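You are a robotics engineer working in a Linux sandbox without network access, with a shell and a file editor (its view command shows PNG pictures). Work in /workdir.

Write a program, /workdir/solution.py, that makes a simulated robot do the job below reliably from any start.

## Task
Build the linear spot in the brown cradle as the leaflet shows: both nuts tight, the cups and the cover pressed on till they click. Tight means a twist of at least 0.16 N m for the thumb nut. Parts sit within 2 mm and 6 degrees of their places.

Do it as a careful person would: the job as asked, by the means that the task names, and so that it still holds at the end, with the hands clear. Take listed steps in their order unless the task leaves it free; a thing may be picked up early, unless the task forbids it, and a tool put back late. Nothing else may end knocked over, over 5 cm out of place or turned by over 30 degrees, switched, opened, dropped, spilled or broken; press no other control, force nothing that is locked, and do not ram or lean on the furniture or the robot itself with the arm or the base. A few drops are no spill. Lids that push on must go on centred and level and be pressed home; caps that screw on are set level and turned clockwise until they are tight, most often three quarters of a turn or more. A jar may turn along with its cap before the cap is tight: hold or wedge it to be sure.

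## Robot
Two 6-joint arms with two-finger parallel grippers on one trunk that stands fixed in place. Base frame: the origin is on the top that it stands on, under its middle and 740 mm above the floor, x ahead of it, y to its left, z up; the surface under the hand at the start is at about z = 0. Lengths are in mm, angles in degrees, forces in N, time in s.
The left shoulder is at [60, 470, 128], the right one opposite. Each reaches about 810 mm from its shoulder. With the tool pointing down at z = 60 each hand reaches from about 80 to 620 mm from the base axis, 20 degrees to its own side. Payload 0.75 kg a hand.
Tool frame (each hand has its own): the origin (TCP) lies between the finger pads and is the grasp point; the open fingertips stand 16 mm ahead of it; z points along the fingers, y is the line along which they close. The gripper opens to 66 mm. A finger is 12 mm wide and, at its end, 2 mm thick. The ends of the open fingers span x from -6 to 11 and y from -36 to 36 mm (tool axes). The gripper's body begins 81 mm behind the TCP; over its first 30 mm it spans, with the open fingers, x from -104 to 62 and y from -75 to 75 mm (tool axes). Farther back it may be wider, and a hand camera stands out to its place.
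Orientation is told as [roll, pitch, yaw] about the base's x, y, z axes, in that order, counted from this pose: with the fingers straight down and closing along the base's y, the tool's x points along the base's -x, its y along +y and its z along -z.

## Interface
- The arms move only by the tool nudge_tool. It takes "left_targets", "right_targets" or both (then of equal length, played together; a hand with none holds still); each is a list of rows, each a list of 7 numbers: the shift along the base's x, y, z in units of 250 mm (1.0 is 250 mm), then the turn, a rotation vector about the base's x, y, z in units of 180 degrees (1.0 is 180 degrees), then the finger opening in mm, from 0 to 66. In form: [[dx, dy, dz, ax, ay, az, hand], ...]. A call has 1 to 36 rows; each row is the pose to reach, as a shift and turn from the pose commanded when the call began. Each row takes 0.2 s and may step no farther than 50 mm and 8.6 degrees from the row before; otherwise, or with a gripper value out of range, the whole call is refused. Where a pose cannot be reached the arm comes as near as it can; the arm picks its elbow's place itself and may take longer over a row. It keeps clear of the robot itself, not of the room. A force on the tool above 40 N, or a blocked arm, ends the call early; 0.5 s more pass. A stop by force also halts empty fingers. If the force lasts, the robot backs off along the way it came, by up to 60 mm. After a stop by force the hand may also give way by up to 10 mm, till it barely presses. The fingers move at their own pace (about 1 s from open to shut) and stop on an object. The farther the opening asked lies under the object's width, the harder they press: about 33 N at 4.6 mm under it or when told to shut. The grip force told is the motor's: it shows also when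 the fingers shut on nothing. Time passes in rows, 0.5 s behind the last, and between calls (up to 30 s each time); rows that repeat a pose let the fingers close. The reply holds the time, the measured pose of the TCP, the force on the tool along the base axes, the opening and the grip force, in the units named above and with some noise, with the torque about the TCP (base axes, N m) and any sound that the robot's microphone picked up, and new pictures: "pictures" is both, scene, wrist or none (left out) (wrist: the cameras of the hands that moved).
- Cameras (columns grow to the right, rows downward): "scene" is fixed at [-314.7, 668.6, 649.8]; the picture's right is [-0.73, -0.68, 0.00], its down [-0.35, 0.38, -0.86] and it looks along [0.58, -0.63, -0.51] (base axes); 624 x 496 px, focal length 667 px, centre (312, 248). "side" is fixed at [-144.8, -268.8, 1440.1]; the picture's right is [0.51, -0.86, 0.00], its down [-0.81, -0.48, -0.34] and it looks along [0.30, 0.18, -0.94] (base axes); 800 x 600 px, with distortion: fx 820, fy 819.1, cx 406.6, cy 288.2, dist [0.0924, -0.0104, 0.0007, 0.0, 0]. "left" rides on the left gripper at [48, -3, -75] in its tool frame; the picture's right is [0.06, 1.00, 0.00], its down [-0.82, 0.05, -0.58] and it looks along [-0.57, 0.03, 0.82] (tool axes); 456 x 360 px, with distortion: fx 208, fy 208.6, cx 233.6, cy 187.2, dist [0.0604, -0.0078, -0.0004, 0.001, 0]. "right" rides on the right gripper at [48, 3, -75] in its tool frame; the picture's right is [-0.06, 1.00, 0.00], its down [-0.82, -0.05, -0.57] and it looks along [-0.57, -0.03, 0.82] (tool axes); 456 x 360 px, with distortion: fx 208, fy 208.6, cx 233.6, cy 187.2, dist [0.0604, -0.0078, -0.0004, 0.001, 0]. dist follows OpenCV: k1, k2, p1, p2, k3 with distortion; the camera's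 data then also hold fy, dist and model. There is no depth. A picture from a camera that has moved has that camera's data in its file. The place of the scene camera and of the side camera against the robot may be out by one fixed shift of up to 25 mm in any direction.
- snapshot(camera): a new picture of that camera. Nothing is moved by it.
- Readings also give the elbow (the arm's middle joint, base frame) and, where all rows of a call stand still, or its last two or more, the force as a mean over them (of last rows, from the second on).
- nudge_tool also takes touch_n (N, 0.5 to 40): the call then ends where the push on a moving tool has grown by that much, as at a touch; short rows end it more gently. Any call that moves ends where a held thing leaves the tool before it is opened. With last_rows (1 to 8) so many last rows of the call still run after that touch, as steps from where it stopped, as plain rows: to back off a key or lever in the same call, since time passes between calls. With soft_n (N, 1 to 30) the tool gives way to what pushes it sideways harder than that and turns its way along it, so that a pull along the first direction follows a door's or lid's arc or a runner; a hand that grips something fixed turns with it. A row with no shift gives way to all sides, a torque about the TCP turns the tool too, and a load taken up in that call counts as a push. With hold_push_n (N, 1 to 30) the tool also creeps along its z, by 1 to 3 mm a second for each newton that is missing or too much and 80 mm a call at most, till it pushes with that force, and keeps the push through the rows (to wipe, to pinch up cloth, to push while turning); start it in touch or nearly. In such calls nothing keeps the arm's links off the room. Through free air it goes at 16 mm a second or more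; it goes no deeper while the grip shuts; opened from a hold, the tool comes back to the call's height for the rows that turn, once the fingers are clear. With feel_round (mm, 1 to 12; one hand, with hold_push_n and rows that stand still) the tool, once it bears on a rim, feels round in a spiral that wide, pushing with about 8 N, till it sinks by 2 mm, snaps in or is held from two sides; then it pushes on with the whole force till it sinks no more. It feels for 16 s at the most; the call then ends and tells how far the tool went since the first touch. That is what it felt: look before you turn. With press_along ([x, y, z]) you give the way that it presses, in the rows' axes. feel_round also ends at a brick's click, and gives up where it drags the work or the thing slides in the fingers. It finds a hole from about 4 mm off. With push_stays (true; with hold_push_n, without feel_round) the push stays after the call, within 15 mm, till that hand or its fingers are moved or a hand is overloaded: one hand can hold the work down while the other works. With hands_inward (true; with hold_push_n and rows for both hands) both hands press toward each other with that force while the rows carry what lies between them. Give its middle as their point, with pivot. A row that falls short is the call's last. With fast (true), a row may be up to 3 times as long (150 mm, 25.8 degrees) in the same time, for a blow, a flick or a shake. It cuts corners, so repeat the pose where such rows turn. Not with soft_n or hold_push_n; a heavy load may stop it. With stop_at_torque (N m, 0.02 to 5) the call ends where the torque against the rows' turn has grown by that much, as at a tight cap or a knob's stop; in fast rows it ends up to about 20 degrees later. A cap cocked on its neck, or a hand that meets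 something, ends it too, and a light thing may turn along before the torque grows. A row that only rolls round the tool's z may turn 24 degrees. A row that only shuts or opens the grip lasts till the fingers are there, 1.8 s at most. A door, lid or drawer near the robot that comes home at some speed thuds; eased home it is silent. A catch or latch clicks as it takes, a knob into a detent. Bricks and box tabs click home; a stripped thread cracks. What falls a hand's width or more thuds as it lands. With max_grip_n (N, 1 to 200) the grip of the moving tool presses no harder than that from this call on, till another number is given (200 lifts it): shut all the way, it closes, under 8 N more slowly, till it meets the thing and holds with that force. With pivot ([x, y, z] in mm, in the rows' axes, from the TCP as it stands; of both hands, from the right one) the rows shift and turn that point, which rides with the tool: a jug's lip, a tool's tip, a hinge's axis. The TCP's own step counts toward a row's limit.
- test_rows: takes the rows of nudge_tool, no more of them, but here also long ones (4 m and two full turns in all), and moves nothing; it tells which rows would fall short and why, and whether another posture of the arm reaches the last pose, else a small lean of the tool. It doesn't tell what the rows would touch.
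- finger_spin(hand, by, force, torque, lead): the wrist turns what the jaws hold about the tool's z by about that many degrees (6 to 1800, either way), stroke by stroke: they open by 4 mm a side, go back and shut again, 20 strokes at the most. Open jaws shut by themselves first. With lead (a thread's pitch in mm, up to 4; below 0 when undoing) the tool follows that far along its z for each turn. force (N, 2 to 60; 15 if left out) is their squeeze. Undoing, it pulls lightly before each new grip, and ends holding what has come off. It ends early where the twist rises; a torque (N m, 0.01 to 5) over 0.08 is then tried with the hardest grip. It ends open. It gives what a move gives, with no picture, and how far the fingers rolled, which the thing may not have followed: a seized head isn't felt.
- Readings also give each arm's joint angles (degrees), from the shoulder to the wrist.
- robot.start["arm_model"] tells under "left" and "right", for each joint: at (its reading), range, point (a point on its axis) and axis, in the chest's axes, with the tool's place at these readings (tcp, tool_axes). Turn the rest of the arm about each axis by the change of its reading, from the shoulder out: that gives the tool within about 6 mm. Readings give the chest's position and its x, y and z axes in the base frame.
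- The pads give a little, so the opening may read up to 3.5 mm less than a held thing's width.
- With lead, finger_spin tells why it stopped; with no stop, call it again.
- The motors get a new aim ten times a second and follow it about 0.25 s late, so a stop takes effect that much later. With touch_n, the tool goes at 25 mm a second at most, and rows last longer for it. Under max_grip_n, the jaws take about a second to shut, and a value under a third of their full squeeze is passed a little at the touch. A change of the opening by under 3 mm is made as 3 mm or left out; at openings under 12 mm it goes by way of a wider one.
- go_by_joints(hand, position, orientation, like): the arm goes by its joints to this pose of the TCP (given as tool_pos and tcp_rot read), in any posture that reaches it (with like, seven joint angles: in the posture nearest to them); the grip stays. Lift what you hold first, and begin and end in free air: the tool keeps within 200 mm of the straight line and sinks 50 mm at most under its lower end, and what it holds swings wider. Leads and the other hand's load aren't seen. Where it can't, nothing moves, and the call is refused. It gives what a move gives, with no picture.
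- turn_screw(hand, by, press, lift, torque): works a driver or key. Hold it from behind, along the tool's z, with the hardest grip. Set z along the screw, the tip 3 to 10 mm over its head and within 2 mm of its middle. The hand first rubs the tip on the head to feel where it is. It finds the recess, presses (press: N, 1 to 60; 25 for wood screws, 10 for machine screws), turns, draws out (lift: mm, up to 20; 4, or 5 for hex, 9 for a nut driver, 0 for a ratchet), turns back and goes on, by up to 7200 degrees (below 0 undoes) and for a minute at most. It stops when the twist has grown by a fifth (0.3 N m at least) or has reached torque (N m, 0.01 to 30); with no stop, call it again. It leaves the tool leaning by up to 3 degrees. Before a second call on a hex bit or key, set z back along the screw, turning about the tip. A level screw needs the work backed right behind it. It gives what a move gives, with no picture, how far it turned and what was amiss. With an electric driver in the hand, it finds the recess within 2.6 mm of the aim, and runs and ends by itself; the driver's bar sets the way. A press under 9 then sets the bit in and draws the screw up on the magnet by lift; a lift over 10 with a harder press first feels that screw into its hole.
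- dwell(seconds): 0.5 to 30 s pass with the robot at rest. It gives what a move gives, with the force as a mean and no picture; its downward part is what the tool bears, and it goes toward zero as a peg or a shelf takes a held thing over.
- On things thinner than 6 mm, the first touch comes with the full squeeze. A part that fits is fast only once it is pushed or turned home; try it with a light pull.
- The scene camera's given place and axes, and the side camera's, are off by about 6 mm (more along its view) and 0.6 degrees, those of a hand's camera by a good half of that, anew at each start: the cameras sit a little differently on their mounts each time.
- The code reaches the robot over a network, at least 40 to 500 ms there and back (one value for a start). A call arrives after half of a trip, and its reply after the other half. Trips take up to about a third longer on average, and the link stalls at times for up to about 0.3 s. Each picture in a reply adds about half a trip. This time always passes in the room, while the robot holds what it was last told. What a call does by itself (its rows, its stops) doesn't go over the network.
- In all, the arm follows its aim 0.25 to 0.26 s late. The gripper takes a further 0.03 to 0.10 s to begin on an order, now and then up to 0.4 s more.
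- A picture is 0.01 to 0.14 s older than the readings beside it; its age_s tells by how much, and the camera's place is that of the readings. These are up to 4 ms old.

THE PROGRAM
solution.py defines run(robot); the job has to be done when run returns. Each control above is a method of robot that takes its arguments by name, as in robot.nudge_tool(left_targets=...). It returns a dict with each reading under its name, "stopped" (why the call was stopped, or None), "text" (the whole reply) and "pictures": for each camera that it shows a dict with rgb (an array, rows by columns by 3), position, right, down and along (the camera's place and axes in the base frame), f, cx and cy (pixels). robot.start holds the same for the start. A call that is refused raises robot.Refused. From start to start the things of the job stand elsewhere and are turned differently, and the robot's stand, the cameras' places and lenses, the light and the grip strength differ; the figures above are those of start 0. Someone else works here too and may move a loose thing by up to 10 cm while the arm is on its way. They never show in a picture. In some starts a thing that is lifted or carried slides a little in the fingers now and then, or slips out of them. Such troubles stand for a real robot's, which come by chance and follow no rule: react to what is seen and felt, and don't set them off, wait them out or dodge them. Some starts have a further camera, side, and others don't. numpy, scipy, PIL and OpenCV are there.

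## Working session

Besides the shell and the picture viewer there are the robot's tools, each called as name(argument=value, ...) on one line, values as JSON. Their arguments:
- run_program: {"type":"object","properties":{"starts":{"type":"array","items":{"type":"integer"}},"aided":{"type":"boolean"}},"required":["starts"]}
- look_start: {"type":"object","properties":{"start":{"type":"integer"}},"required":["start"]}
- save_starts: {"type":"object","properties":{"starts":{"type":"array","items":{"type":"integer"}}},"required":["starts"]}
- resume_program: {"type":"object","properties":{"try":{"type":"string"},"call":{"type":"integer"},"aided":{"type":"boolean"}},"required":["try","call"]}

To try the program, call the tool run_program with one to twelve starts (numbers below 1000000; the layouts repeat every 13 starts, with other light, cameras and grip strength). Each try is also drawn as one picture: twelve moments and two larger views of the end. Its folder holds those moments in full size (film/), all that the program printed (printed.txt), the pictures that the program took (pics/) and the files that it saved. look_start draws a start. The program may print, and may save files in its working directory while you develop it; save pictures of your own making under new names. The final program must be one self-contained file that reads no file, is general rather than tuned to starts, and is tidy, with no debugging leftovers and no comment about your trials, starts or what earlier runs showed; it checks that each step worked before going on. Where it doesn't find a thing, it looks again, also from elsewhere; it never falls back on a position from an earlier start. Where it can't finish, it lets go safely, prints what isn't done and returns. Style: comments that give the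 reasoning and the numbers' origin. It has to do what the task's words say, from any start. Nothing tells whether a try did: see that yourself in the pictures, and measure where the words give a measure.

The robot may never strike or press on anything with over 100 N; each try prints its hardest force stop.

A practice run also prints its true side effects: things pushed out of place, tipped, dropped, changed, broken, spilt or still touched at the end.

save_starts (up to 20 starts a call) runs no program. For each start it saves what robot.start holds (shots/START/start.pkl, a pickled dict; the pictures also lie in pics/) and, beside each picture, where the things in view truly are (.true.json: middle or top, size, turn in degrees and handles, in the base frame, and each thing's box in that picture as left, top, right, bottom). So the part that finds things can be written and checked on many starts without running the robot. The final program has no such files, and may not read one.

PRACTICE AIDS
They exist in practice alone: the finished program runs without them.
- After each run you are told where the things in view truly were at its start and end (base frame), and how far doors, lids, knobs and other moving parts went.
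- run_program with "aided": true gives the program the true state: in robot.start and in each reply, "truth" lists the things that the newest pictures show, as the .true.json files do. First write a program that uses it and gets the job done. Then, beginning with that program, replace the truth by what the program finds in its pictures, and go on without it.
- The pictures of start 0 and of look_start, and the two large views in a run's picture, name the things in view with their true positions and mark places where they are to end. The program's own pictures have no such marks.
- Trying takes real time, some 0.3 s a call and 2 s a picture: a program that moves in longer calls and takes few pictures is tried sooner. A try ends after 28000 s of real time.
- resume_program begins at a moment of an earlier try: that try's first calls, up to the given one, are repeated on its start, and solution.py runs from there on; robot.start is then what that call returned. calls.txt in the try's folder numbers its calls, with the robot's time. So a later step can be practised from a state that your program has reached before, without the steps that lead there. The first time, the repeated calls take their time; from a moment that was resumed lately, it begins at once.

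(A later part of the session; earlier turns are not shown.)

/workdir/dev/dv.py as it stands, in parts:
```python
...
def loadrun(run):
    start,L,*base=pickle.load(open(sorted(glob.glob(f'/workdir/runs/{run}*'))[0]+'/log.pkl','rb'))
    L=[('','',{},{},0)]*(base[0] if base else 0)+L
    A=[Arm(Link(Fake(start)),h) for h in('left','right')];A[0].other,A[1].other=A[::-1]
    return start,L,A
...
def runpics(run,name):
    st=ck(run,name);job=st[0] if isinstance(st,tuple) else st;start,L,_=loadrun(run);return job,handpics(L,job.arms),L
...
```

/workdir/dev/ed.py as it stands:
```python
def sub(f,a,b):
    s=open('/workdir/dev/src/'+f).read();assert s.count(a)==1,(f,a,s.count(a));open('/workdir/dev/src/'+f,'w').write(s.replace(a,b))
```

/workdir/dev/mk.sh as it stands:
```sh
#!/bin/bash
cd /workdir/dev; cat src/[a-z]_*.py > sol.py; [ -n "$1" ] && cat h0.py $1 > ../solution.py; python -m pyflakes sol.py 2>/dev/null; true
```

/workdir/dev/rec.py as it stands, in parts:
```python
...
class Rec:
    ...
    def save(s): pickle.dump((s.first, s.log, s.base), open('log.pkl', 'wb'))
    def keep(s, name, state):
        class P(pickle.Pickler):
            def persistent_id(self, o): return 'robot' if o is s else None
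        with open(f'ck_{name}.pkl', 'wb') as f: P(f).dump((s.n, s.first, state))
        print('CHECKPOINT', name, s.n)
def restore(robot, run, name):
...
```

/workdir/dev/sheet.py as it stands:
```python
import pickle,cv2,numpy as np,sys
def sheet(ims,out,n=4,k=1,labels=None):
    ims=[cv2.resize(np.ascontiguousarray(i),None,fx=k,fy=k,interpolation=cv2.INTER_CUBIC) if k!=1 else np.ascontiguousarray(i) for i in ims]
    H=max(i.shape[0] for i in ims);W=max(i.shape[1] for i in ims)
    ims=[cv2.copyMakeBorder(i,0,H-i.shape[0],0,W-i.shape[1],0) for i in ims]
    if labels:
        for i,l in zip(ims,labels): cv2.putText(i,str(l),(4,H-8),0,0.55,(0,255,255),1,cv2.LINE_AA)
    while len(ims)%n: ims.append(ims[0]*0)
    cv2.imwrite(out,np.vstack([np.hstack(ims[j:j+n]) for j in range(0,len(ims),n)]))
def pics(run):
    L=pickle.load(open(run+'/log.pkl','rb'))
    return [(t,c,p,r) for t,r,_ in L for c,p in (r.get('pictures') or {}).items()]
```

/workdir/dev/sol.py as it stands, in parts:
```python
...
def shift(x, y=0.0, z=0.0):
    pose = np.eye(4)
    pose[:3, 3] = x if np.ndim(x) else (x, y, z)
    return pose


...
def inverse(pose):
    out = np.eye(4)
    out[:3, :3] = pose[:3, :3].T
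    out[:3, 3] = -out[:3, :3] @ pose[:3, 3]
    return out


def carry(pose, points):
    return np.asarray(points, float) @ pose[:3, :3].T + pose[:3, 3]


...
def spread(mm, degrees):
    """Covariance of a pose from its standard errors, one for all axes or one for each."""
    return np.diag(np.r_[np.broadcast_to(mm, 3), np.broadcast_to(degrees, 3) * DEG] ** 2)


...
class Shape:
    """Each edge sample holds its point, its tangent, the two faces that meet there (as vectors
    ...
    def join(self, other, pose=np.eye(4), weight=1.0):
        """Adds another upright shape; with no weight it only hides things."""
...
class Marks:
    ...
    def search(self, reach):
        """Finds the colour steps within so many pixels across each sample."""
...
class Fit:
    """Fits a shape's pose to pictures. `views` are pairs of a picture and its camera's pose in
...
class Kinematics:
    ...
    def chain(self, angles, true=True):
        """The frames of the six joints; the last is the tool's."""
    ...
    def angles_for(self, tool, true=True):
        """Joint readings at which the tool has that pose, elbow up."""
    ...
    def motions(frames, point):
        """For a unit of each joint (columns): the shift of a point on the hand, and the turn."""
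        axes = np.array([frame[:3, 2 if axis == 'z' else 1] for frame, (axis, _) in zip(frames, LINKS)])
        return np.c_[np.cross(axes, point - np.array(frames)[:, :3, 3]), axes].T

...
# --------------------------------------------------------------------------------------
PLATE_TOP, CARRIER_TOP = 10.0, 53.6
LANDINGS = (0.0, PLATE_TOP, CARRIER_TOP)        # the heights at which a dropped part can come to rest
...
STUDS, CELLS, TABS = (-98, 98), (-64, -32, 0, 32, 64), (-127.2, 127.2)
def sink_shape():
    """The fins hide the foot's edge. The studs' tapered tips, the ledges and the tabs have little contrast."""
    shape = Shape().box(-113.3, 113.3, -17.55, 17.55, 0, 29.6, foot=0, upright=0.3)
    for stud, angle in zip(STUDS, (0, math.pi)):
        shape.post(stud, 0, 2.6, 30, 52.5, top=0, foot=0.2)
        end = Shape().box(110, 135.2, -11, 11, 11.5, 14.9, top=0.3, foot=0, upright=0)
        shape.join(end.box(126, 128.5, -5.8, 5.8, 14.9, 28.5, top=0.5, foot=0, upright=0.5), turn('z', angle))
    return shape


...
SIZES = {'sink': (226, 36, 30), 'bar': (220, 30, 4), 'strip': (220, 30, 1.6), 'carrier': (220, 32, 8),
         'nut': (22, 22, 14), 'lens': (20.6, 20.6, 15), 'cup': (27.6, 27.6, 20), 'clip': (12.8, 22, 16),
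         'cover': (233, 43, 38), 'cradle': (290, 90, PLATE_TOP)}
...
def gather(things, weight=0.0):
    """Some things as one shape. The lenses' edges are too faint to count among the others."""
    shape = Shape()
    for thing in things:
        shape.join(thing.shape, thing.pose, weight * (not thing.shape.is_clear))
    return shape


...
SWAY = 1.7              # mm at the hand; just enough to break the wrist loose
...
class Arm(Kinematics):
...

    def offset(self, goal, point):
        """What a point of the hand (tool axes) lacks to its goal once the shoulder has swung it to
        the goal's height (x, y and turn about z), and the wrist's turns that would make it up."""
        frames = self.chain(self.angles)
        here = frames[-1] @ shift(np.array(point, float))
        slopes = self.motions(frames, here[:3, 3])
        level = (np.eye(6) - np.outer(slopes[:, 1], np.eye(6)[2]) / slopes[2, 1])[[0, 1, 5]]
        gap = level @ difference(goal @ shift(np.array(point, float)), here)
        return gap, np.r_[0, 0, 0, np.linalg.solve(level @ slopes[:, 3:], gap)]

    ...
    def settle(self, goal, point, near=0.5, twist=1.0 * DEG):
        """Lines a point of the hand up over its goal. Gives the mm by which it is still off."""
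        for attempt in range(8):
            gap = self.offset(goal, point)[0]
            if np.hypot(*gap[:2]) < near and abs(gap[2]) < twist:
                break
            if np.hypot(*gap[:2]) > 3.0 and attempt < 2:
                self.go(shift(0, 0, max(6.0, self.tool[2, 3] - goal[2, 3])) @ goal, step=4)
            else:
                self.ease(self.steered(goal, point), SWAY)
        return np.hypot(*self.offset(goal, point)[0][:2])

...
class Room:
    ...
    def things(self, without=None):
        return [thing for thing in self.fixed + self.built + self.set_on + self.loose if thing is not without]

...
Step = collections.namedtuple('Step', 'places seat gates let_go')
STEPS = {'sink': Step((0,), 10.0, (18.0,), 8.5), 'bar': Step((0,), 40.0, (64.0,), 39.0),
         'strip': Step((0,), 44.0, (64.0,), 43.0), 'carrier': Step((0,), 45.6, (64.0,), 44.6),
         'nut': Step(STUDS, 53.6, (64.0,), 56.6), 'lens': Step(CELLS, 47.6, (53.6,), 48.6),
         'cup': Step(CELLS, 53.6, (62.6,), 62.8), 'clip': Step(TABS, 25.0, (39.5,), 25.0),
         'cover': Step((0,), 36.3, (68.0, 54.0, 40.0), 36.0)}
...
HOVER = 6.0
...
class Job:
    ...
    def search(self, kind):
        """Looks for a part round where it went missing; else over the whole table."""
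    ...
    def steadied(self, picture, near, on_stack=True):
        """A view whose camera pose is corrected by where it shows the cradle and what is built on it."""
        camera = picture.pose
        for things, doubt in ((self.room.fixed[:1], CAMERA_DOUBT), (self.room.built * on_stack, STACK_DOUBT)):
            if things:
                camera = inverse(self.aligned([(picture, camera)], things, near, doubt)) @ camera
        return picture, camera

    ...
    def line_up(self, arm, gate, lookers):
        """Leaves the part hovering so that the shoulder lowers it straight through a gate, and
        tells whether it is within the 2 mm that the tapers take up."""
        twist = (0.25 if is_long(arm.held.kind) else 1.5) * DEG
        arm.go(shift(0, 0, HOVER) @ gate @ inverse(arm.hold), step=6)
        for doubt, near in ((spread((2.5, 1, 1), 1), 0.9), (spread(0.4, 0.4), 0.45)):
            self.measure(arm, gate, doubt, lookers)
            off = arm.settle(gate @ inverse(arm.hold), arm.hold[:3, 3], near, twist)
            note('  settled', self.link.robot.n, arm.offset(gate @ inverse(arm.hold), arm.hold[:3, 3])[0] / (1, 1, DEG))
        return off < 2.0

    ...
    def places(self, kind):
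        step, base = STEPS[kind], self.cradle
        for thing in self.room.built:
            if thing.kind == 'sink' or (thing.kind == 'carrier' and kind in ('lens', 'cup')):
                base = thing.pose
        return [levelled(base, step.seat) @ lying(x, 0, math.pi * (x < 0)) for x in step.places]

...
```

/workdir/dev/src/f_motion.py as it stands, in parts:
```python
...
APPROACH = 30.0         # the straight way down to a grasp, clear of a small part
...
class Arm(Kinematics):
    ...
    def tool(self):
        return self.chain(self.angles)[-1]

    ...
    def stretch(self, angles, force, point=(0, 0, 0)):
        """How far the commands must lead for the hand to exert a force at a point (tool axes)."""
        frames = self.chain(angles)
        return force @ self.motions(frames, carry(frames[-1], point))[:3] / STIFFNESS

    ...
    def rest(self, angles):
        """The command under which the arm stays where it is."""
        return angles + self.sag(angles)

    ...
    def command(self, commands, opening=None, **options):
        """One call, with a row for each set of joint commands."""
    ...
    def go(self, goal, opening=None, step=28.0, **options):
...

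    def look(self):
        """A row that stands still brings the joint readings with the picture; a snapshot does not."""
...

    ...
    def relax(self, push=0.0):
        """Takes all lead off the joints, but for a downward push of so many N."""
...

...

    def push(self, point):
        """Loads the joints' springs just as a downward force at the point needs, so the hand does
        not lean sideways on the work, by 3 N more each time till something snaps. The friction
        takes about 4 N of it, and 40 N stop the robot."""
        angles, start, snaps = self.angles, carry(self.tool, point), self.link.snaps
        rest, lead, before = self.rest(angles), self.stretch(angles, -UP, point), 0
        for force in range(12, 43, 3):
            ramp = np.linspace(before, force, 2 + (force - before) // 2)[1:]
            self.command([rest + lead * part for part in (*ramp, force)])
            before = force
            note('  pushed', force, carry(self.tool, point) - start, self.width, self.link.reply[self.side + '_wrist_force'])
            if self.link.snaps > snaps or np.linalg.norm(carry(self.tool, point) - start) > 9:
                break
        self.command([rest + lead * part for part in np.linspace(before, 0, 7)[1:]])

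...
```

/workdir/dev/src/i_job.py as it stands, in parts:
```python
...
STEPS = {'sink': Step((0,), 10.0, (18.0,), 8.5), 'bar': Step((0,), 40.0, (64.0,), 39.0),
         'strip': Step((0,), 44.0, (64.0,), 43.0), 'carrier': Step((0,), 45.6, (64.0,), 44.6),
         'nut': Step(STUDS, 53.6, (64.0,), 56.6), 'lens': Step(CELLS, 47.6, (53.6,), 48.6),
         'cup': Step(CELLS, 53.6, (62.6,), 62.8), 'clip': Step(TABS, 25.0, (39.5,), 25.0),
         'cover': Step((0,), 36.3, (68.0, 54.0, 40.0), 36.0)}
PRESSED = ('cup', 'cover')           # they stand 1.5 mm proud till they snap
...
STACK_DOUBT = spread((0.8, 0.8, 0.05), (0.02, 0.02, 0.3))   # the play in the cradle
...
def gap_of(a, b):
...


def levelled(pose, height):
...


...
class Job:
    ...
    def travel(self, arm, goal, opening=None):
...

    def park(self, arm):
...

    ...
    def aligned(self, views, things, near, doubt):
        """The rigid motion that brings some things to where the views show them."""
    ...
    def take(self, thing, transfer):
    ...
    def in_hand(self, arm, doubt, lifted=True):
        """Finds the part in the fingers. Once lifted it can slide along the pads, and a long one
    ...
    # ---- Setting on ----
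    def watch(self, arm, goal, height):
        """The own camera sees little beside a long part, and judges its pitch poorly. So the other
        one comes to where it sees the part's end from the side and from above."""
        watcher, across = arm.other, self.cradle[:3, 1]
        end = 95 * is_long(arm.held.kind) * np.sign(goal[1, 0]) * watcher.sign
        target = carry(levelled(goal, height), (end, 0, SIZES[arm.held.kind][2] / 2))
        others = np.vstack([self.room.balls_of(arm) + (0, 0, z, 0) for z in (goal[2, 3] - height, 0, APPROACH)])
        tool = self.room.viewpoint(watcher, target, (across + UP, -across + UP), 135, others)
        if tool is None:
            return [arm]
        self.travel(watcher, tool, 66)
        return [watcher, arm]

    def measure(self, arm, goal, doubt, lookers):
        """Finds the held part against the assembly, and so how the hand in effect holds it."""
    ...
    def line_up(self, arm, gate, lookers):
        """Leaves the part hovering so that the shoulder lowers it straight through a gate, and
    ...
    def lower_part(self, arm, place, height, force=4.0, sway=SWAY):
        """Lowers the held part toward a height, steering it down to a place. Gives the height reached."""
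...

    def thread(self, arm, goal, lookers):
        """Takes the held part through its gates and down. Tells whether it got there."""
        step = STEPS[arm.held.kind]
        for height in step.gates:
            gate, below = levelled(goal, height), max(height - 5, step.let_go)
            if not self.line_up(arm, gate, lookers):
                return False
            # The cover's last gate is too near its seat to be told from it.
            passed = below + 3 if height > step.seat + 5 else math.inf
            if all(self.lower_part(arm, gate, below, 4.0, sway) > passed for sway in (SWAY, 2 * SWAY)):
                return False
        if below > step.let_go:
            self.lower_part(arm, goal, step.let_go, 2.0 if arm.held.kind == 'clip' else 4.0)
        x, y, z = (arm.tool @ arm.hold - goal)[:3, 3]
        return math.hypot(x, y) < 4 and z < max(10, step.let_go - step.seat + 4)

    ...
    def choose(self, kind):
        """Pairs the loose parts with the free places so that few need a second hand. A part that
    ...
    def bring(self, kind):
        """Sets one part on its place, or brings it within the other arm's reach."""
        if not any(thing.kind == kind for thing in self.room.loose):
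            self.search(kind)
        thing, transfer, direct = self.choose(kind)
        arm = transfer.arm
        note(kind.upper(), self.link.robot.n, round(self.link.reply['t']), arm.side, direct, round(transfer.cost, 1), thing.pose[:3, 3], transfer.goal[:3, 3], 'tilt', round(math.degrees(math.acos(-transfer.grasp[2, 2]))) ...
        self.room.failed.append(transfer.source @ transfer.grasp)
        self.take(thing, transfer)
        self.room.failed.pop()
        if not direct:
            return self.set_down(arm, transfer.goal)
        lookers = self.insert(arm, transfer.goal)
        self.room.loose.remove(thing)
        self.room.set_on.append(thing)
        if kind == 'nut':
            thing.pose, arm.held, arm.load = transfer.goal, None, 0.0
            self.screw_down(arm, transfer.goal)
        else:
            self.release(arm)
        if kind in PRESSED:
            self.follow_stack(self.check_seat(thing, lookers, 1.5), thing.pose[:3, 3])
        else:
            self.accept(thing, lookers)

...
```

```bash
cd /workdir/dev; cp -r src old/src_ctx12a; cat > /tmp/e.py <<'E'
from ed import sub
sub('f_motion.py','''    def push(self, point):''','''    def stir(self, point, force):
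        """Bears down lightly and leans round in two circles with up to that force. Against friction
        a sway is no use: the first joint just gives way, at 0.14 N a millimetre."""
        angles, part = self.angles, np.linspace(0, 1, 33)[1:]
        sideways = force * np.minimum(1, np.minimum(4 * part, 4 - 4 * part))
        pushes = np.c_[sideways * np.cos(4 * math.pi * part), sideways * np.sin(4 * math.pi * part), -7 + 0 * part]
        self.command([self.rest(angles) + self.stretch(angles, push, point) for push in pushes])
        self.relax()

    def push(self, point):''')
sub('f_motion.py','''takes about 4 N of it, and 40 N stop the robot."""''','''takes about 4 N of it; 40 N would stop the robot."""''')
sub('f_motion.py','range(12, 43, 3)','range(12, 37, 3)')
sub('i_job.py',"(68.0, 54.0, 40.0)","(68.0, 54.0, 42.0)")
sub('i_job.py','''        target = carry(levelled(goal, height), (end, 0, SIZES[arm.held.kind][2] / 2))
''','''        below = -15 if arm.held.kind == 'cover' else SIZES[arm.held.kind][2] / 2
        target = carry(levelled(goal, height), (end, 0, below))
''')
sub('i_job.py','''    def watch(self, arm, goal, height):''','''    def preview(self, transfer):
        """The cover hides the assembly from the hand that holds it, and its holes leave the cups
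        0.5 mm. So that hand first looks from the same posture, in which its errors are the same."""
        arm = transfer.arm
        self.park(arm.other)
        self.travel(arm, shift(0, 0, APPROACH) @ transfer.goal @ transfer.grasp, 66)
        picture = arm.look()
        motion = self.aligned([(picture, picture.pose)], self.room.built, transfer.goal[:3, 3], 2 * STACK_DOUBT)
        for thing in self.room.built:
            thing.pose = levelled(motion @ thing.pose, thing.pose[2, 3])
        return transfer._replace(goal=levelled(motion @ transfer.goal, transfer.goal[2, 3]))

    def watch(self, arm, goal, height):''')
E
PYTHONPATH=.:$PYTHONPATH python /tmp/e.py
cat > y2.py <<'E'
def run(robot):
  R,job=restore(robot,'055_start77','1156');job.link.reply=robot.start
  try:
    thing,transfer,direct=job.choose('cover');arm=transfer.arm
    transfer=job.preview(transfer);goal=transfer.goal
    job.take(thing,transfer)
    job.travel(arm,levelled(goal,86)@inverse(arm.hold));job.in_hand(arm,spread(1,1.5))
    lookers=job.watch(arm,goal,74)
    for h in(68,54):
      job.line_up(arm,levelled(goal,h),lookers);job.lower_part(arm,levelled(goal,h),h-5)
    where=lambda:gap_of(arm.tool@arm.hold,goal)
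    for dx,dy in((0,0),(0,1.5),(0,-1.5),(1.5,0),(-1.5,0),(0,2.5),(0,-2.5),(2.5,0),(-2.5,0),(0,0)):
      gate=levelled(goal,42)@shift(dx,dy)
      job.line_up(arm,gate,lookers);job.lower_part(arm,gate,36);print('TRIAL',R.n,dx,dy,where())
      for f in(2,3,4):
        if where()[2]<2.0:break
        arm.stir(arm.hold[:3,3],f);print('TRIAL    stirred',f,where(),job.link.reply[arm.side+'_wrist_force'])
      arm.go(shift(0,0,7)@arm.tool,step=4)
    R.keep('seen',job)
  except Exception: print(traceback.format_exc())
  finally:R.save()
E
./mk.sh y2.py
```

```text
(no output)
```

resume_program(try="055_start77", call=1156)

```text
start 77: the program ran to its end; ended at 3992 s after 295 calls; force stops 0; side effects: ls cover is still touched; picture: runs/057_start77/film.png
truly, at the start (base frame, mm): heat sink middle [215.0, 444.0, 27.0], turned 71.0 degrees; copper bar middle [334.0, 358.0, 16.0], turned -95.0 degrees; led strip middle [407.0, 367.0, 15.0], turned -86.0 degrees; lens carrier middle [573.0, 397.0, 4.0], turned 178.0 degrees; spring clip middle [197.0, -359.0, 8.0], turned 12.0 degrees; spring clip middle [279.0, -480.0, 8.0], turned 129.0 degrees; cell lens middle [211.0, 188.0, 8.0], turned -48.0 degrees; cell lens middle [518.0, 80.0, 8.0], turned -157.0 degrees; cell lens middle [446.0, -41.0, 8.0], turned 111.0 degrees; cell lens middle [159.0, 96.0, 8.0], turned 125.0 degrees; cell lens middle [263.0, -2.0, 8.0], turned -92.0 degrees; thumb nut middle [326.0, -254.0, 7.0], turned 56.0 degrees; thumb nut middle [446.0, 141.0, 7.0], turned 119.0 degrees; glare cup middle [338.0, -310.0, 10.0], turned 16.0 degrees; glare cup middle [447.0, 44.0, 10.0], turned -126.0 degrees; glare cup middle [275.0, -85.0, 10.0], turned 83.0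 degrees
truly, at the end (base frame, mm): heat sink middle [380.0, 39.0, 37.0], turned 90.0 degrees; copper bar middle [380.0, 39.0, 42.0], turned -90.0 degrees; led strip middle [379.0, 40.0, 45.0], turned -90.0 degrees; lens carrier middle [379.0, 39.0, 50.0], turned 90.0 degrees; spring clip middle [379.0, 180.0, 33.0], turned 90.0 degrees; spring clip middle [380.0, -101.0, 33.0], turned -90.0 degrees; cell lens middle [379.0, 8.0, 55.0], turned 147.0 degrees; thumb nut middle [379.0, -59.0, 61.0], turned 145.0 degrees; thumb nut middle [380.0, 137.0, 61.0], turned -3.0 degrees; glare cup middle [379.0, 7.0, 64.0], turned 30.0 degrees; glare cup middle [380.0, 71.0, 64.0], turned 144.0 degrees; glare cup middle [380.0, 103.0, 64.0], turned 77.0 degrees; glare cup middle [379.0, -25.0, 64.0], turned -176.0 degrees; glare cup middle [379.0, 39.0, 64.0], turned -49.0 degrees; spot cover middle [379.0, 39.0, 65.0], turned -90.0 degrees; linear spot leaflet middle [686.0, 48.0, 133.0], turned -87.0 degrees
```

```bash
cd /workdir/runs/057_start77; grep -v "aligned \['cradle\|settled" out.txt | cut -c1-160 | head -40; grep "TRIAL\|STOP\|Trouble" out.txt
```

```text
    aligned ['sink'] [-0.48  1.1   0.01  0.01  0.    0.14] 0.83 241
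  refit cover [-0.2  -0.79  1.12 -0.03  0.03 -0.07] 0.97 265
  refit cover [ 0.05  0.14  0.1   0.   -0.    0.02] 0.99 276
  at grasp [-0.28  0.66  0.16  0.13  0.25 -0.19]
  in hand [-0.48  1.47 -0.02  0.12  0.03  0.04] 0.99 257 42.2
  in hand [-0.02 -0.01 -0.    0.01 -0.05  0.01] 0.95 258 42.2
  in hand [-0.1   0.08  0.13 -0.03  0.05 -0.05] 0.99 257 42.2
    aligned ['sink'] [ 0.81 -1.12  0.01 -0.    0.   -0.09] 0.89 278
    aligned ['sink'] [0. 0. 0. 0. 0. 0.] 0.0 0
  measured [ 1.11  0.07 -0.67  0.12 -0.2   0.06] 0.88 off [ 2.33  0.95  7.51  0.01 -0.46  0.2 ]
    aligned ['sink'] [ 0.87 -1.15  0.01 -0.    0.   -0.06] 0.87 282
    aligned ['sink'] [0. 0. 0. 0. 0. 0.] 0.0 0
  measured [-0.39 -0.07  0.19 -0.1   0.11 -0.02] 0.89 off [ 0.33 -0.62  7.51 -0.29  0.17 -0.03]
  lowered to 63 1187 [-0.6   0.81 -5.71  0.7   1.15  0.07] [-1.5, -3.0, -0.9]
    aligned ['sink'] [ 0.9  -1.16  0.01  0.   -0.   -0.  ] 0.87 182
    aligned ['sink'] [0. 0. 0. 0. 0. 0.] 0.0 0
  measured [-0.07 -0.06  0.09 -0.12 -0.   -0.  ] 0.88 off [ 0.67  0.5   5.41  0.08 -0.13 -0.08]
    aligned ['sink'] [ 0.98 -0.95  0.01 -0.    0.    0.04] 0.84 191
    aligned ['sink'] [0. 0. 0. 0. 0. 0.] 0.0 0
  measured [-0.08 -0.04 -0.   -0.03  0.02  0.02] 0.88 off [ 0.4  -1.03  6.06 -0.44 -0.    0.01]
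  lowered to 49 1198 [-0.29  0.83 -5.08  0.62  0.8   0.06] [0.0, -0.5, -0.7]
    aligned ['sink'] [ 0.65 -0.72  0.    0.    0.   -0.05] 0.92 74
    aligned ['sink'] [0. 0. 0. 0. 0. 0.] 0.0 0
  measured [ 0.14  0.22 -0.09  0.29  0.18 -0.03] 0.94 off [ 1.21 -0.05  7.97  0.16  0.03 -0.05]
    aligned ['sink'] [ 0.61 -0.72  0.    0.    0.   -0.06] 0.93 70
    aligned ['sink'] [0. 0. 0. 0. 0. 0.] 0.0 0
  measured [ 0.03  0.01 -0.01  0.    0.02 -0.  ] 0.93 off [ 1.36 -0.13  8.09  0.19 -0.   -0.08]
  lowered to 36 1215 [-0.78 -0.16 -2.45  0.98  0.91 -0.2 ] [0.1, 0.7, 2.7]
TRIAL 1215 0 0 [-0.78 -0.16  3.25  0.98  0.91 -0.2 ]
TRIAL    stirred 2 [-1.14  1.01  3.1   1.07  1.1   0.15] [1.7, 0.6, 0.1]
TRIAL    stirred 3 [-1.94  2.48  3.8   1.32  1.65  0.54] [-2.5, -3.6, -1.6]
TRIAL    stirred 4 [-2.05  2.24  3.23  1.28  1.8   0.73] [-0.4, -0.3, -0.9]
    aligned ['sink'] [-0.32 -0.69  0.    0.    0.   -0.01] 0.9 68
    aligned ['sink'] [0. 0. 0. 0. 0. 0.] 0.0 0
  measured [ 1.   -0.51  0.73 -0.75 -3.24 -0.12] 0.95 off [-0.07 -1.62  5.31 -0.83 -3.05 -0.19]
    aligned ['sink'] [-0.15 -0.72  0.   -0.    0.    0.04] 0.88 102
    aligned ['sink'] [0. 0. 0. 0. 0. 0.] 0.0 0
  measured [ 0.36  0.06 -0.28  0.08 -0.06  0.  ] 0.94 off [ 0.27 -0.8   5.87 -0.51 -3.17 -0.04]
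  lowered to 36 1234 [ 0.82 -0.44 -2.47  0.26 -2.84 -0.01] [-0.6, -1.5, 0.2]
TRIAL 1234 0 1.5 [ 0.82  1.06  3.23  0.26 -2.84 -0.01]
TRIAL 1215 0 0 [-0.78 -0.16  3.25  0.98  0.91 -0.2 ]
TRIAL    stirred 2 [-1.14  1.01  3.1   1.07  1.1   0.15] [1.7, 0.6, 0.1]
TRIAL    stirred 3 [-1.94  2.48  3.8   1.32  1.65  0.54] [-2.5, -3.6, -1.6]
TRIAL    stirred 4 [-2.05  2.24  3.23  1.28  1.8   0.73] [-0.4, -0.3, -0.9]
TRIAL 1234 0 1.5 [ 0.82  1.06  3.23  0.26 -2.84 -0.01]
TRIAL    stirred 2 [ 0.41  1.56  2.79  0.18 -2.3   0.34] [-3.4, -3.8, -3.7]
TRIAL    stirred 3 [-0.06  1.37  1.57  0.1  -1.92  0.27] [-1.2, -1.4, -0.7]
TRIAL 1258 0 -1.5 [ 0.16 -2.25  5.01  1.39 -1.29  0.  ]
TRIAL    stirred 2 [-0.87  0.31  3.76  1.64 -0.71  0.44] [-1.6, -2.7, -1.2]
TRIAL    stirred 3 [-1.44  1.4   3.63  1.64 -0.32  0.65] [-1.6, -3.0, -1.8]
TRIAL    stirred 4 [-2.3   1.97  3.73  1.74  0.05  0.84] [-1.1, -2.7, -1.6]
TRIAL 1292 1.5 0 [ 1.39 -1.81  6.38  2.79 -2.65 -0.02]
TRIAL    stirred 2 [ 0.41  0.12  4.94  2.76 -2.1   0.49] [-0.6, -0.2, 0.8]
TRIAL    stirred 3 [-0.9   0.97  3.54  2.67 -1.63  0.82] [1.1, 1.0, 0.3]
TRIAL    stirred 4 [-1.33  2.31  3.96  2.61 -1.21  1.2 ] [-1.9, -2.3, -3.0]
TRIAL 1315 -1.5 0 [ 0.26 -0.65  3.81 -0.34 -0.15 -0.01]
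TRIAL    stirred 2 [ 0.18 -0.15  3.5  -0.26 -0.07 -0.01] [-1.4, -1.9, -4.2]
TRIAL    stirred 3 [-0.24  0.11  3.16 -0.27  0.15  0.01] [1.0, 1.0, -4.2]
TRIAL    stirred 4 [-0.55  1.69  3.26 -0.11  0.44  0.17] [-4.3, -4.2, -5.4]
TRIAL 1337 0 2.5 [-0.09 -0.04  1.53  1.05  0.03  0.04]
TRIAL 1356 0 -2.5 [ 0.2  -2.67  4.85  0.17  0.49 -0.04]
TRIAL    stirred 2 [-0.98  0.38  3.36  0.55  1.23  0.52] [0.0, -1.7, -0.5]
TRIAL    stirred 3 [-1.33  0.87  2.18  0.57  1.55  0.61] [-2.6, -2.7, -2.1]
TRIAL    stirred 4 [-1.49  1.08  2.09  0.53  1.9   0.74] [-0.8, -2.8, -2.7]
TRIAL 1395 2.5 0 [ 1.3  -2.03  4.84  3.2  -1.65 -0.05]
TRIAL    stirred 2 [ 0.54  0.11  4.65  3.31 -1.06  0.46] [-1.9, -4.0, 0.2]
TRIAL    stirred 3 [ 0.3   0.5   5.05  3.15 -0.61  0.79] [-3.6, -4.6, -4.6]
TRIAL    stirred 4 [-0.02  0.32  3.11  3.04 -0.21  0.86] [-2.7, -2.6, -4.2]
TRIAL 1424 -2.5 0 [-1.85  0.24  2.99 -0.45  1.62  0.09]
TRIAL    stirred 2 [-2.68  1.63  3.1  -0.21  2.01  0.32] [-2.2, -2.7, -1.9]
TRIAL    stirred 3 [-2.55  1.99  4.94 -0.09  2.24  0.4 ] [-4.3, -4.9, -1.3]
TRIAL    stirred 4 [-2.92  1.74  3.05 -0.01  2.6   0.43] [-2.0, -1.4, -3.4]
TRIAL 1444 0 0 [ 1.12  0.2   3.45  1.52 -3.58 -0.04]
TRIAL    stirred 2 [ 0.5   1.6   3.41  1.57 -3.1   0.26] [1.1, 0.3, 0.2]
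TRIAL    stirred 3 [-0.69  1.68  3.66  1.7  -2.66  0.4 ] [-1.5, -2.3, -1.8]
TRIAL    stirred 4 [-1.17  1.99  3.5   1.69 -2.39  0.49] [2.1, 1.1, -1.0]
```

```bash
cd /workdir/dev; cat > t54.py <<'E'
from dv import *
import sol,re
sol.note=lambda *a:None
for run in sys.argv[1:]:
    txt=open(f'/workdir/runs/{run}/out.txt').read()
    m=re.search(r'^COVER (\d+)',txt,re.M)
    if not m:continue
    name=m.group(1);calls=[int(c) for c in re.findall(r'seat (?:clip|cup) (\d+)',txt)][-7:]
    job,V,L=runpics(run,name);G=job.places('cover')[0]
    views=[job.steadied(p,G[:3,3],False) for p in V if p.call in calls]
    out=[]
    for kinds in(('sink',),('carrier',),('nut',),('cup',),('sink','carrier','nut','cup')):
        ts=[t for t in job.room.built if t.kind in kinds]
        sh=Shape().join(gather(ts,1.0),inverse(G))
        f=Fit(views,sh,G,spread((2,2,2),(.02,.02,.5)),(3,2,1.5,1.5),gather([t for t in job.room.things() if t not in ts]))
        out.append('%s %s'%(kinds[0][:3] if len(kinds)==1 else 'all',gap_of(f.pose,G)[:3]))
    print(run,len(views),'  '.join(out))
E
python t54.py 055_start65 055_start66 055_start67 055_start68 055_start69 055_start70 055_start71 055_start72 055_start76 055_start77
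```

```text
055_start65 7 sin [1.39 0.28 1.41]  car [-1.61  0.23 -2.84]  nut [ 1.38 -0.96 -0.01]  cup [0.47 0.24 0.51]  all [0.54 0.26 0.47]
055_start66 7 sin [ 0.38 -0.5   0.66]  car [ 0.68 -0.25  0.79]  nut [0.34 0.47 0.24]  cup [0.24 0.21 0.3 ]  all [0.28 0.25 0.4 ]
055_start67 7 sin [0.72 0.92 0.8 ]  car [0.98 1.44 0.85]  nut [0.64 0.05 0.74]  cup [0.65 0.5  0.95]  all [0.68 0.58 0.8 ]
055_start68 7 sin [-0.69  1.44 -1.61]  car [-0.28 -0.25 -0.63]  nut [-0.02  0.42  0.14]  cup [-1.03 -0.32 -0.14]  all [-0.9  -0.2   0.24]
055_start69 7 sin [0.44 1.06 1.05]  car [ 0.62 -0.74  0.18]  nut [0.48 0.08 0.14]  cup [0.63 0.24 0.81]  all [0.63 0.22 0.63]
055_start70 7 sin [0.17 0.05 0.53]  car [1.19 0.4  0.26]  nut [0.22 0.43 0.01]  cup [0.09 0.43 0.65]  all [0.12 0.38 0.34]
055_start71 7 sin [0.53 0.9  1.1 ]  car [0.49 0.94 0.31]  nut [0.52 0.68 0.26]  cup [0.51 0.68 0.68]  all [0.45 0.82 0.44]
055_start72 7 sin [ 0.95 -0.05 -0.1 ]  car [0.69 0.14 0.67]  nut [ 0.87 -0.38  0.38]  cup [0.47 0.06 0.36]  all [0.49 0.04 0.51]
055_start76 7 sin [3.54 0.18 5.43]  car [0.24 0.99 0.1 ]  nut [0.33 0.78 0.18]  cup [0.37 0.59 0.35]  all [0.35 0.78 0.23]
055_start77 7 sin [0.32 1.05 0.56]  car [0.85 1.04 0.57]  nut [0.8  0.64 0.26]  cup [0.33 0.5  0.56]  all [0.52 0.63 0.43]
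```

```bash
cd /workdir/dev; python - <<'E'
from dv import *
for run in('056_start77','057_start77'):
    s,L,_=loadrun(run);print(run,sum(l[4] for l in L))
E
ls -l --time-style=full-iso ../runs/056_start77/{sol.py,log.pkl,solution.py} ../runs/057_start77/{sol.py,log.pkl,solution.py}
cat > /tmp/e.py <<'E'
from ed import sub
import re
s=open('src/f_motion.py').read();a=s.index('    def stir(');b=s.index('    def push(');open('src/f_motion.py','w').write(s[:a]+s[b:])
sub('i_job.py',"(68.0, 54.0, 42.0), 36.0","(68.0, 54.0, 40.0), 35.8")
sub('i_job.py',"Step((0,), 45.6, (64.0,), 44.6)","Step((0,), 46.0, (64.0,), 44.6)")
sub('i_job.py',"Step(STUDS, 53.6,","Step(STUDS, 54.0,")
sub('i_job.py',"Step(CELLS, 47.6, (53.6,)","Step(CELLS, 48.0, (54.0,)")
sub('i_job.py',"Step(CELLS, 53.6, (62.6,)","Step(CELLS, 54.0, (62.6,)")
sub('d_parts.py',"10.0, 53.6","10.0, 54.0")
sub('d_parts.py',"17.55, 0, 29.6,","17.55, 0, 30,")
sub('f_motion.py','''    def offset(self, goal, point):''','''    def over(self, goal, height):
        """The pose from which the shoulder alone swings the hand down by so many mm to a goal."""
        angles = self.angles_for(goal)
        return self.chain(angles + np.eye(6)[1] * height / self.motions(self.chain(angles), goal[:3, 3])[2, 1])[-1]

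    def offset(self, goal, point):''')
sub('i_job.py',"arm.go(shift(0, 0, HOVER) @ gate @ inverse(arm.hold), step=6)","arm.go(arm.over(gate @ inverse(arm.hold), HOVER), step=6)")
sub('f_motion.py',"self.go(shift(0, 0, max(6.0, self.tool[2, 3] - goal[2, 3])) @ goal, step=4)","self.go(self.over(goal, max(6.0, self.tool[2, 3] - goal[2, 3])), step=4)")
E
PYTHONPATH=.:$PYTHONPATH python /tmp/e.py; cat src/c_arm.py | sed -n 1,110p
```

```text
056_start77 212.21221780776978
057_start77 2522.400981426239
-rw-r--r-- 1 agent agent 19990696 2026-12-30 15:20:07.358586644 +0000 ../runs/056_start77/log.pkl
-rw-r--r-- 1 agent agent   114394 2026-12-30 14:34:40.222502324 +0000 ../runs/056_start77/sol.py
-rw-r--r-- 1 agent agent     2081 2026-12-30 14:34:39.868633821 +0000 ../runs/056_start77/solution.py
-rw-r--r-- 1 agent agent 30747086 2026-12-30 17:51:07.666866778 +0000 ../runs/057_start77/log.pkl
-rw-r--r-- 1 agent agent   115769 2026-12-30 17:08:59.821985657 +0000 ../runs/057_start77/sol.py
-rw-r--r-- 1 agent agent     2151 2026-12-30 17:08:59.470073061 +0000 ../runs/057_start77/solution.py


# --------------------------------------------------------------------------------------
# The arm's geometry. Link lengths are those that reproduce the pose readings from the joint
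# readings. The true arm differs from the read one by 18 constant errors, fitted anew in each run.
# --------------------------------------------------------------------------------------
UPPER_ARM, FOREARM, HAND = np.array([59.55, 0.0, 300.0]), 300.0, 199.75
LINKS = (('z', shift(0)), ('y', shift(0)), ('y', shift(UPPER_ARM)),
         ('z', shift(0)), ('y', shift(0, 0, FOREARM)), ('z', shift(0, 0, HAND)))
FINGERS_DOWN = np.diag([-1.0, 1.0, -1.0, 1.0])
# Standard errors before any picture: shoulder pose, joint zeros, camera mount (task's figures).
ARM_DOUBT = np.r_[2, 2, 3, np.array([0.4, 0.4, 0.2, 1, 1, 1, 3, 3, 3]) * DEG, 4, 4, 4, [0.3 * DEG] * 3]

# A finger's outline, triangulated from the hand's camera (tool axes; y from the pad outward).
BLADE = np.array([(7.3, 2.2, 17.3), (7.3, 0.2, 17.3), (-2.3, 0.2, 16.5), (-20, 4.7, -40),
                  (-26, 6.3, -60), (25, 8, -50), (21, 21, -40)])
KNUCKLE = np.array([(20.5, 12, -36), (20.5, 45, -36), (25, 8, -50), (-26, 6.3, -60), (-26, 90, -60)])
# Balls (x, y, z, radius) that fill the gripper's body as the task gives it: rail, camera, housing, wrist.
BODY = np.array([(0, -52, -98, 27), (0, 0, -100, 36), (0, 52, -98, 27), (44, 0, -92, 20), (-45, 0, -108, 30),
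                 (-78, 0, -108, 31), (-70, 0, -138, 33), (0, 0, -145, 45), (0, 0, -190, 45)], float)
GLOBE = unit([(x, y, z) for x in range(-2, 3) for y in range(-2, 3) for z in range(-2, 3) if x or y or z])


def moved(pose, balls):
    return np.c_[carry(pose, balls[:, :3]), balls[:, 3]]


def finger_hulls(opening):
    """Blade and knuckle of each finger, with points along the edges since the lens bends them."""
    part = np.linspace(0, 1, 8)[:, None, None, None]
    hulls = [(corners + (0, opening / 2, 0)) * (1, sign, 1) for sign in (1, -1) for corners in (BLADE, KNUCKLE)]
    return [(hull[:, None] * part + hull[None] * (1 - part)).reshape(-1, 3) for hull in hulls]


def hand_balls(opening):
    """The blades' three long edges as points, the knuckles and the body as balls."""
    part = np.array([0, 0.1, 0.2, 0.35, 0.5, 0.7, 1])[:, None]
    finger = np.vstack([BLADE[a] + part * (BLADE[b] - BLADE[a]) for a, b in ((0, 6), (1, 5), (2, 3))])
    finger = np.vstack([np.c_[finger, np.zeros(len(finger))], (0, 22, -58, 24)]) + (0, opening / 2, 0, 0)
    return np.vstack([finger, finger * (1, -1, 1, 1), BODY])


def arm_balls(frames):
    """Base column, upper arm and forearm."""
    shoulder, elbow, wrist = (frames[joint][:3, 3] for joint in (1, 2, 4))
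    links = ((shoulder * (1, 1, 0), shoulder, 80, 3), (shoulder, elbow, 62, 6), (elbow, wrist, 45, 7))
    return np.vstack([np.c_[np.linspace(a, b, count), np.full(count, radius)] for a, b, radius, count in links])


class Kinematics:
    def __init__(self, side, start):
        self.side = side
        self.sign = 1 if side == 'left' else -1
        self.shoulder = np.array([60.0, 470.0 * self.sign, 128.0])
        self.errors = np.zeros(18)
        self.other = self.table_colour = None
        self.mount = inverse(self.read_pose(start)) @ Picture(start['pictures'][side]).told

    def read_pose(self, reply):
        pose = shift(np.array(reply[self.side + '_tool_pos'], float))
        pose[:3, :3] = Rotation.from_euler('xyz', reply[self.side + '_tcp_rot'], degrees=True).as_matrix()
        return pose @ FINGERS_DOWN

    def read_angles(self, reply, pose=None):
        """The joint readings are rounded to 0.1 degree, so the finer pose reading sharpens them.
        The third reading is a dummy joint; the left arm counts its upright axes backward."""
        angles = np.array(reply[self.side + '_joint angles'], float)[[0, 1, 3, 4, 5, 6]] * DEG
        angles = angles * [-self.sign, 1, 1, -self.sign, 1, -self.sign]
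        frames = self.chain(angles, False)
        gap = difference(self.read_pose(reply) if pose is None else pose, frames[-1])
        slopes = self.motions(frames, frames[-1][:3, 3])
        weighted = slopes.T @ np.linalg.inv(spread(0.1, 0.05))
        return angles + np.linalg.solve(weighted @ slopes + np.eye(6) / (0.05 * DEG) ** 2, weighted @ gap)

    def chain(self, angles, true=True):
        """The frames of the six joints; the last is the tool's."""
        pose, frames = shift(self.shoulder), []
        if true:
            pose, angles = pose @ from_twist(self.errors[:6]), angles + self.errors[6:12]
        for (axis, link), angle in zip(LINKS, angles):
            pose = pose @ link @ turn(axis, angle)
            frames.append(pose)
        return frames

    def angles_for(self, tool, true=True):
        """Joint readings at which the tool has that pose, elbow up."""
        base = shift(self.shoulder) @ from_twist(self.errors[:6] * true)
        tool = inverse(base) @ tool
        wrist = carry(tool, (0, 0, -HAND))
        upper, crook = np.linalg.norm(UPPER_ARM), math.atan2(UPPER_ARM[0], UPPER_ARM[2])
        bend = math.acos(np.clip((wrist @ wrist - upper ** 2 - FOREARM ** 2) / (2 * upper * FOREARM), -1, 1))
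        waist = math.atan2(wrist[1], wrist[0])
        lean = (math.atan2(math.hypot(*wrist[:2]), wrist[2]) - crook
                - math.atan2(FOREARM * math.sin(bend), upper + FOREARM * math.cos(bend)))
        rest = inverse(turn('z', waist) @ turn('y', lean + bend + crook)) @ tool
        angles = np.array([waist, lean, bend + crook, math.atan2(rest[1, 2], rest[0, 2]),
                           math.acos(np.clip(rest[2, 2], -1, 1)), math.atan2(rest[2, 1], -rest[2, 0])])
        return wrap(angles - self.errors[6:12] * true)

    @staticmethod
    def motions(frames, point):
        """For a unit of each joint (columns): the shift of a point on the hand, and the turn."""
        axes = np.array([frame[:3, 2 if axis == 'z' else 1] for frame, (axis, _) in zip(frames, LINKS)])
        return np.c_[np.cross(axes, point - np.array(frames)[:, :3, 3]), axes].T

    def camera_on_tool(self):
        return self.mount @ from_twist(self.errors[12:])

    def camera_motions(self, angles):
        """The twist of the hand's camera (base axes) for a unit of each of the 18 errors."""
```

```bash
cd /workdir/dev; cat > /tmp/e.py <<'E'
from ed import sub
sub('i_job.py','''            # The cover's last gate is too near its seat to be told from it.
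            passed = below + 3 if height > step.seat + 5 else math.inf
            if all(self.lower_part(arm, gate, below, 4.0, sway) > passed for sway in (SWAY, 2 * SWAY)):
''','''            if all(self.lower_part(arm, gate, below, 4.0, sway) > below + 3 for sway in (SWAY, 2 * SWAY)):
''')
sub('i_job.py','''        self.room.failed.append(transfer.source @ transfer.grasp)
''','''        if direct and kind == 'cover' and thing.pose[2, 3] < 20:
            transfer = self.preview(transfer)
        self.room.failed.append(transfer.source @ transfer.grasp)
''')
E
PYTHONPATH=.:$PYTHONPATH python /tmp/e.py
cat > y2.py <<'E'
def run(robot):
  R,job=restore(robot,'055_start77','1156');job.link.reply=robot.start
  for t in job.room.built:t.pose[2,3]=STEPS[t.kind].seat
  try:
    thing,transfer,direct=job.choose('cover');arm=transfer.arm
    transfer=job.preview(transfer);goal=transfer.goal
    job.take(thing,transfer)
    job.travel(arm,levelled(goal,86)@inverse(arm.hold));job.in_hand(arm,spread(1,1.5))
    lookers=job.watch(arm,goal,74)
    for h in(68,54):
      job.line_up(arm,levelled(goal,h),lookers);job.lower_part(arm,levelled(goal,h),h-5)
    where=lambda:gap_of(arm.tool@arm.hold,goal)
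    for dx,dy in((0,0),(0,1.2),(1.2,0),(0,-1.2),(-1.2,0),(0,0)):
      gate=levelled(goal,40)@shift(dx,dy)
      job.line_up(arm,gate,lookers);job.lower_part(arm,gate,35.8);print('TRIAL',R.n,dx,dy,where())
      job.measure(arm,goal,spread(1,1),lookers);print('TRIAL    seen',where())
      arm.go(shift(0,0,8)@arm.tool,step=4)
    R.keep('seen',job)
  except Exception: print(traceback.format_exc())
  finally:R.save()
E
./mk.sh y2.py
```

```text
(no output)
```

resume_program(try="055_start77", call=1156)

```text
start 77: the program ran to its end; ended at 3532 s after 166 calls; force stops 0; side effects: ls cover is still touched; picture: runs/058_start77/film.png
truly, at the start (base frame, mm): heat sink middle [215.0, 444.0, 27.0], turned 71.0 degrees; copper bar middle [334.0, 358.0, 16.0], turned -95.0 degrees; led strip middle [407.0, 367.0, 15.0], turned -86.0 degrees; lens carrier middle [573.0, 397.0, 4.0], turned 178.0 degrees; spring clip middle [197.0, -359.0, 8.0], turned 12.0 degrees; spring clip middle [279.0, -480.0, 8.0], turned 129.0 degrees; cell lens middle [211.0, 188.0, 8.0], turned -48.0 degrees; cell lens middle [518.0, 80.0, 8.0], turned -157.0 degrees; cell lens middle [446.0, -41.0, 8.0], turned 111.0 degrees; cell lens middle [159.0, 96.0, 8.0], turned 125.0 degrees; cell lens middle [263.0, -2.0, 8.0], turned -92.0 degrees; thumb nut middle [326.0, -254.0, 7.0], turned 56.0 degrees; thumb nut middle [446.0, 141.0, 7.0], turned 119.0 degrees; glare cup middle [338.0, -310.0, 10.0], turned 16.0 degrees; glare cup middle [447.0, 44.0, 10.0], turned -126.0 degrees; glare cup middle [275.0, -85.0, 10.0], turned 83.0 degrees
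truly, at the end (base frame, mm): heat sink middle [380.0, 40.0, 37.0], turned 90.0 degrees; copper bar middle [381.0, 40.0, 42.0], turned -90.0 degrees; led strip middle [380.0, 41.0, 45.0], turned -90.0 degrees; lens carrier middle [380.0, 40.0, 50.0], turned 90.0 degrees; spring clip middle [380.0, 181.0, 33.0], turned 90.0 degrees; spring clip middle [381.0, -100.0, 33.0], turned -90.0 degrees; cell lens middle [380.0, -24.0, 55.0], turned 158.0 degrees; thumb nut middle [380.0, -58.0, 61.0], turned 145.0 degrees; thumb nut middle [380.0, 138.0, 61.0], turned -3.0 degrees; glare cup middle [380.0, 8.0, 64.0], turned 30.0 degrees; glare cup middle [380.0, 72.0, 64.0], turned 144.0 degrees; glare cup middle [380.0, 104.0, 64.0], turned 77.0 degrees; glare cup middle [380.0, -24.0, 64.0], turned -176.0 degrees; glare cup middle [380.0, 40.0, 64.0], turned -49.0 degrees; spot cover middle [382.0, 41.0, 62.0], turned -90.0 degrees; linear spot leaflet middle [686.0, 48.0, 133.0], turned -87.0 degrees
```

```bash
cd /workdir/runs/058_start77; grep -v "aligned \['cradle\|settled\|0. 0. 0. 0. 0. 0." out.txt | cut -c1-160 | head -26; grep "TRIAL\|STOP\|Trouble" out.txt
```

```text
    aligned ['sink'] [-0.43  0.87 -0.    0.01  0.    0.18] 0.8 244
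  refit cover [-0.24 -0.87  1.15 -0.1   0.04 -0.08] 0.97 264
  refit cover [ 0.13  0.47  0.02  0.03 -0.01  0.04] 1.0 275
  at grasp [0.91 0.26 0.62 0.22 0.57 0.1 ]
  in hand [-0.35  0.6  -0.07 -0.16  0.02 -0.03] 1.0 256 42.2
  in hand [-0.07 -0.01  0.03  0.    0.01 -0.01] 0.96 255 42.2
  in hand [ 0.03  0.03  0.03 -0.09 -0.01 -0.02] 0.96 255 42.2
    aligned ['sink'] [ 0.52 -0.83  0.   -0.    0.   -0.19] 0.87 280
  measured [ 0.48  0.02 -0.36  0.04 -0.03  0.05] 0.94 off [ 1.41 -0.07  5.67 -0.4  -0.39  0.1 ]
    aligned ['sink'] [ 0.55 -0.86  0.   -0.    0.   -0.2 ] 0.88 282
  measured [-0.11 -0.05  0.07 -0.13 -0.01 -0.04] 0.92 off [ 1.08 -0.15  6.63 -0.5  -0.3   0.1 ]
  lowered to 63 1189 [-1.61  1.07 -5.9   0.36  0.92  0.01] [-2.6, -2.2, -1.2]
    aligned ['sink'] [ 0.29 -0.82 -0.    0.    0.   -0.32] 0.89 198
  measured [ 0.12 -0.02 -0.03  0.   -0.04 -0.01] 0.9 off [ 1.02 -1.24  4.97 -0.18 -0.44 -0.27]
    aligned ['sink'] [ 0.21 -0.8  -0.    0.    0.   -0.37] 0.88 198
  measured [-0.06 -0.01  0.06 -0.   -0.01 -0.02] 0.93 off [ 1.04 -0.93  5.73 -0.24 -0.42 -0.02]
  lowered to 49 1202 [-0.65  0.65 -5.04  0.56  0.55 -0.01] [0.7, 1.6, -1.5]
    aligned ['sink'] [ 0.52 -0.41  0.    0.    0.   -0.13] 0.92 67
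  measured [-0.1   0.13 -0.03  0.2   0.14  0.02] 0.97 off [ 0.12 -1.8   4.33 -0.17 -0.05 -0.08]
    aligned ['sink'] [ 0.5  -0.46  0.    0.   -0.   -0.15] 0.91 66
  measured [ 0.01  0.04 -0.01  0.02 -0.01  0.  ] 0.97 off [ 0.05 -0.42  4.61  0.35 -0.25 -0.02]
  lowered to 35.8 1217 [-0.1  -0.79  0.58  1.27 -0.34 -0.15] [-0.3, -1.5, 1.3]
TRIAL 1217 0 0 [-0.1  -0.79  4.28  1.27 -0.34 -0.15]
    aligned ['sink'] [ 0.64 -0.44  0.    0.   -0.   -0.09] 0.93 65
  measured [ 0.19  0.06  0.1   0.14 -0.55  0.01] 0.97 off [ 0.16 -0.79  4.48  1.26 -0.83 -0.09]
TRIAL    seen [ 0.12 -0.67  4.45  1.33 -0.83 -0.08]
TRIAL 1217 0 0 [-0.1  -0.79  4.28  1.27 -0.34 -0.15]
TRIAL    seen [ 0.12 -0.67  4.45  1.33 -0.83 -0.08]
TRIAL 1234 0 1.2 [-0.44 -0.03  2.99  0.71 -0.06  0.  ]
TRIAL    seen [ 0.04 -0.13  3.18  0.59 -1.33 -0.01]
TRIAL 1265 1.2 0 [ 0.72 -1.81  8.22  3.03 -0.62 -0.04]
TRIAL    seen [-0.18 -1.92  8.17  2.82  1.1  -0.09]
TRIAL 1278 0 -1.2 [ 1.54 -1.44  9.35 -0.24  0.38 -0.1 ]
TRIAL    seen [ 0.79 -1.41  9.26 -0.12  2.49 -0.32]
TRIAL 1299 -1.2 0 [-0.19  0.26  2.32  0.28  1.83 -0.25]
TRIAL    seen [ 0.18  0.31  2.49  0.16  0.79 -0.01]
TRIAL 1319 0 0 [ 0.37 -0.16  1.37  0.22 -0.02  0.24]
TRIAL    seen [0.27 0.03 1.31 0.29 0.03 0.3 ]
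```

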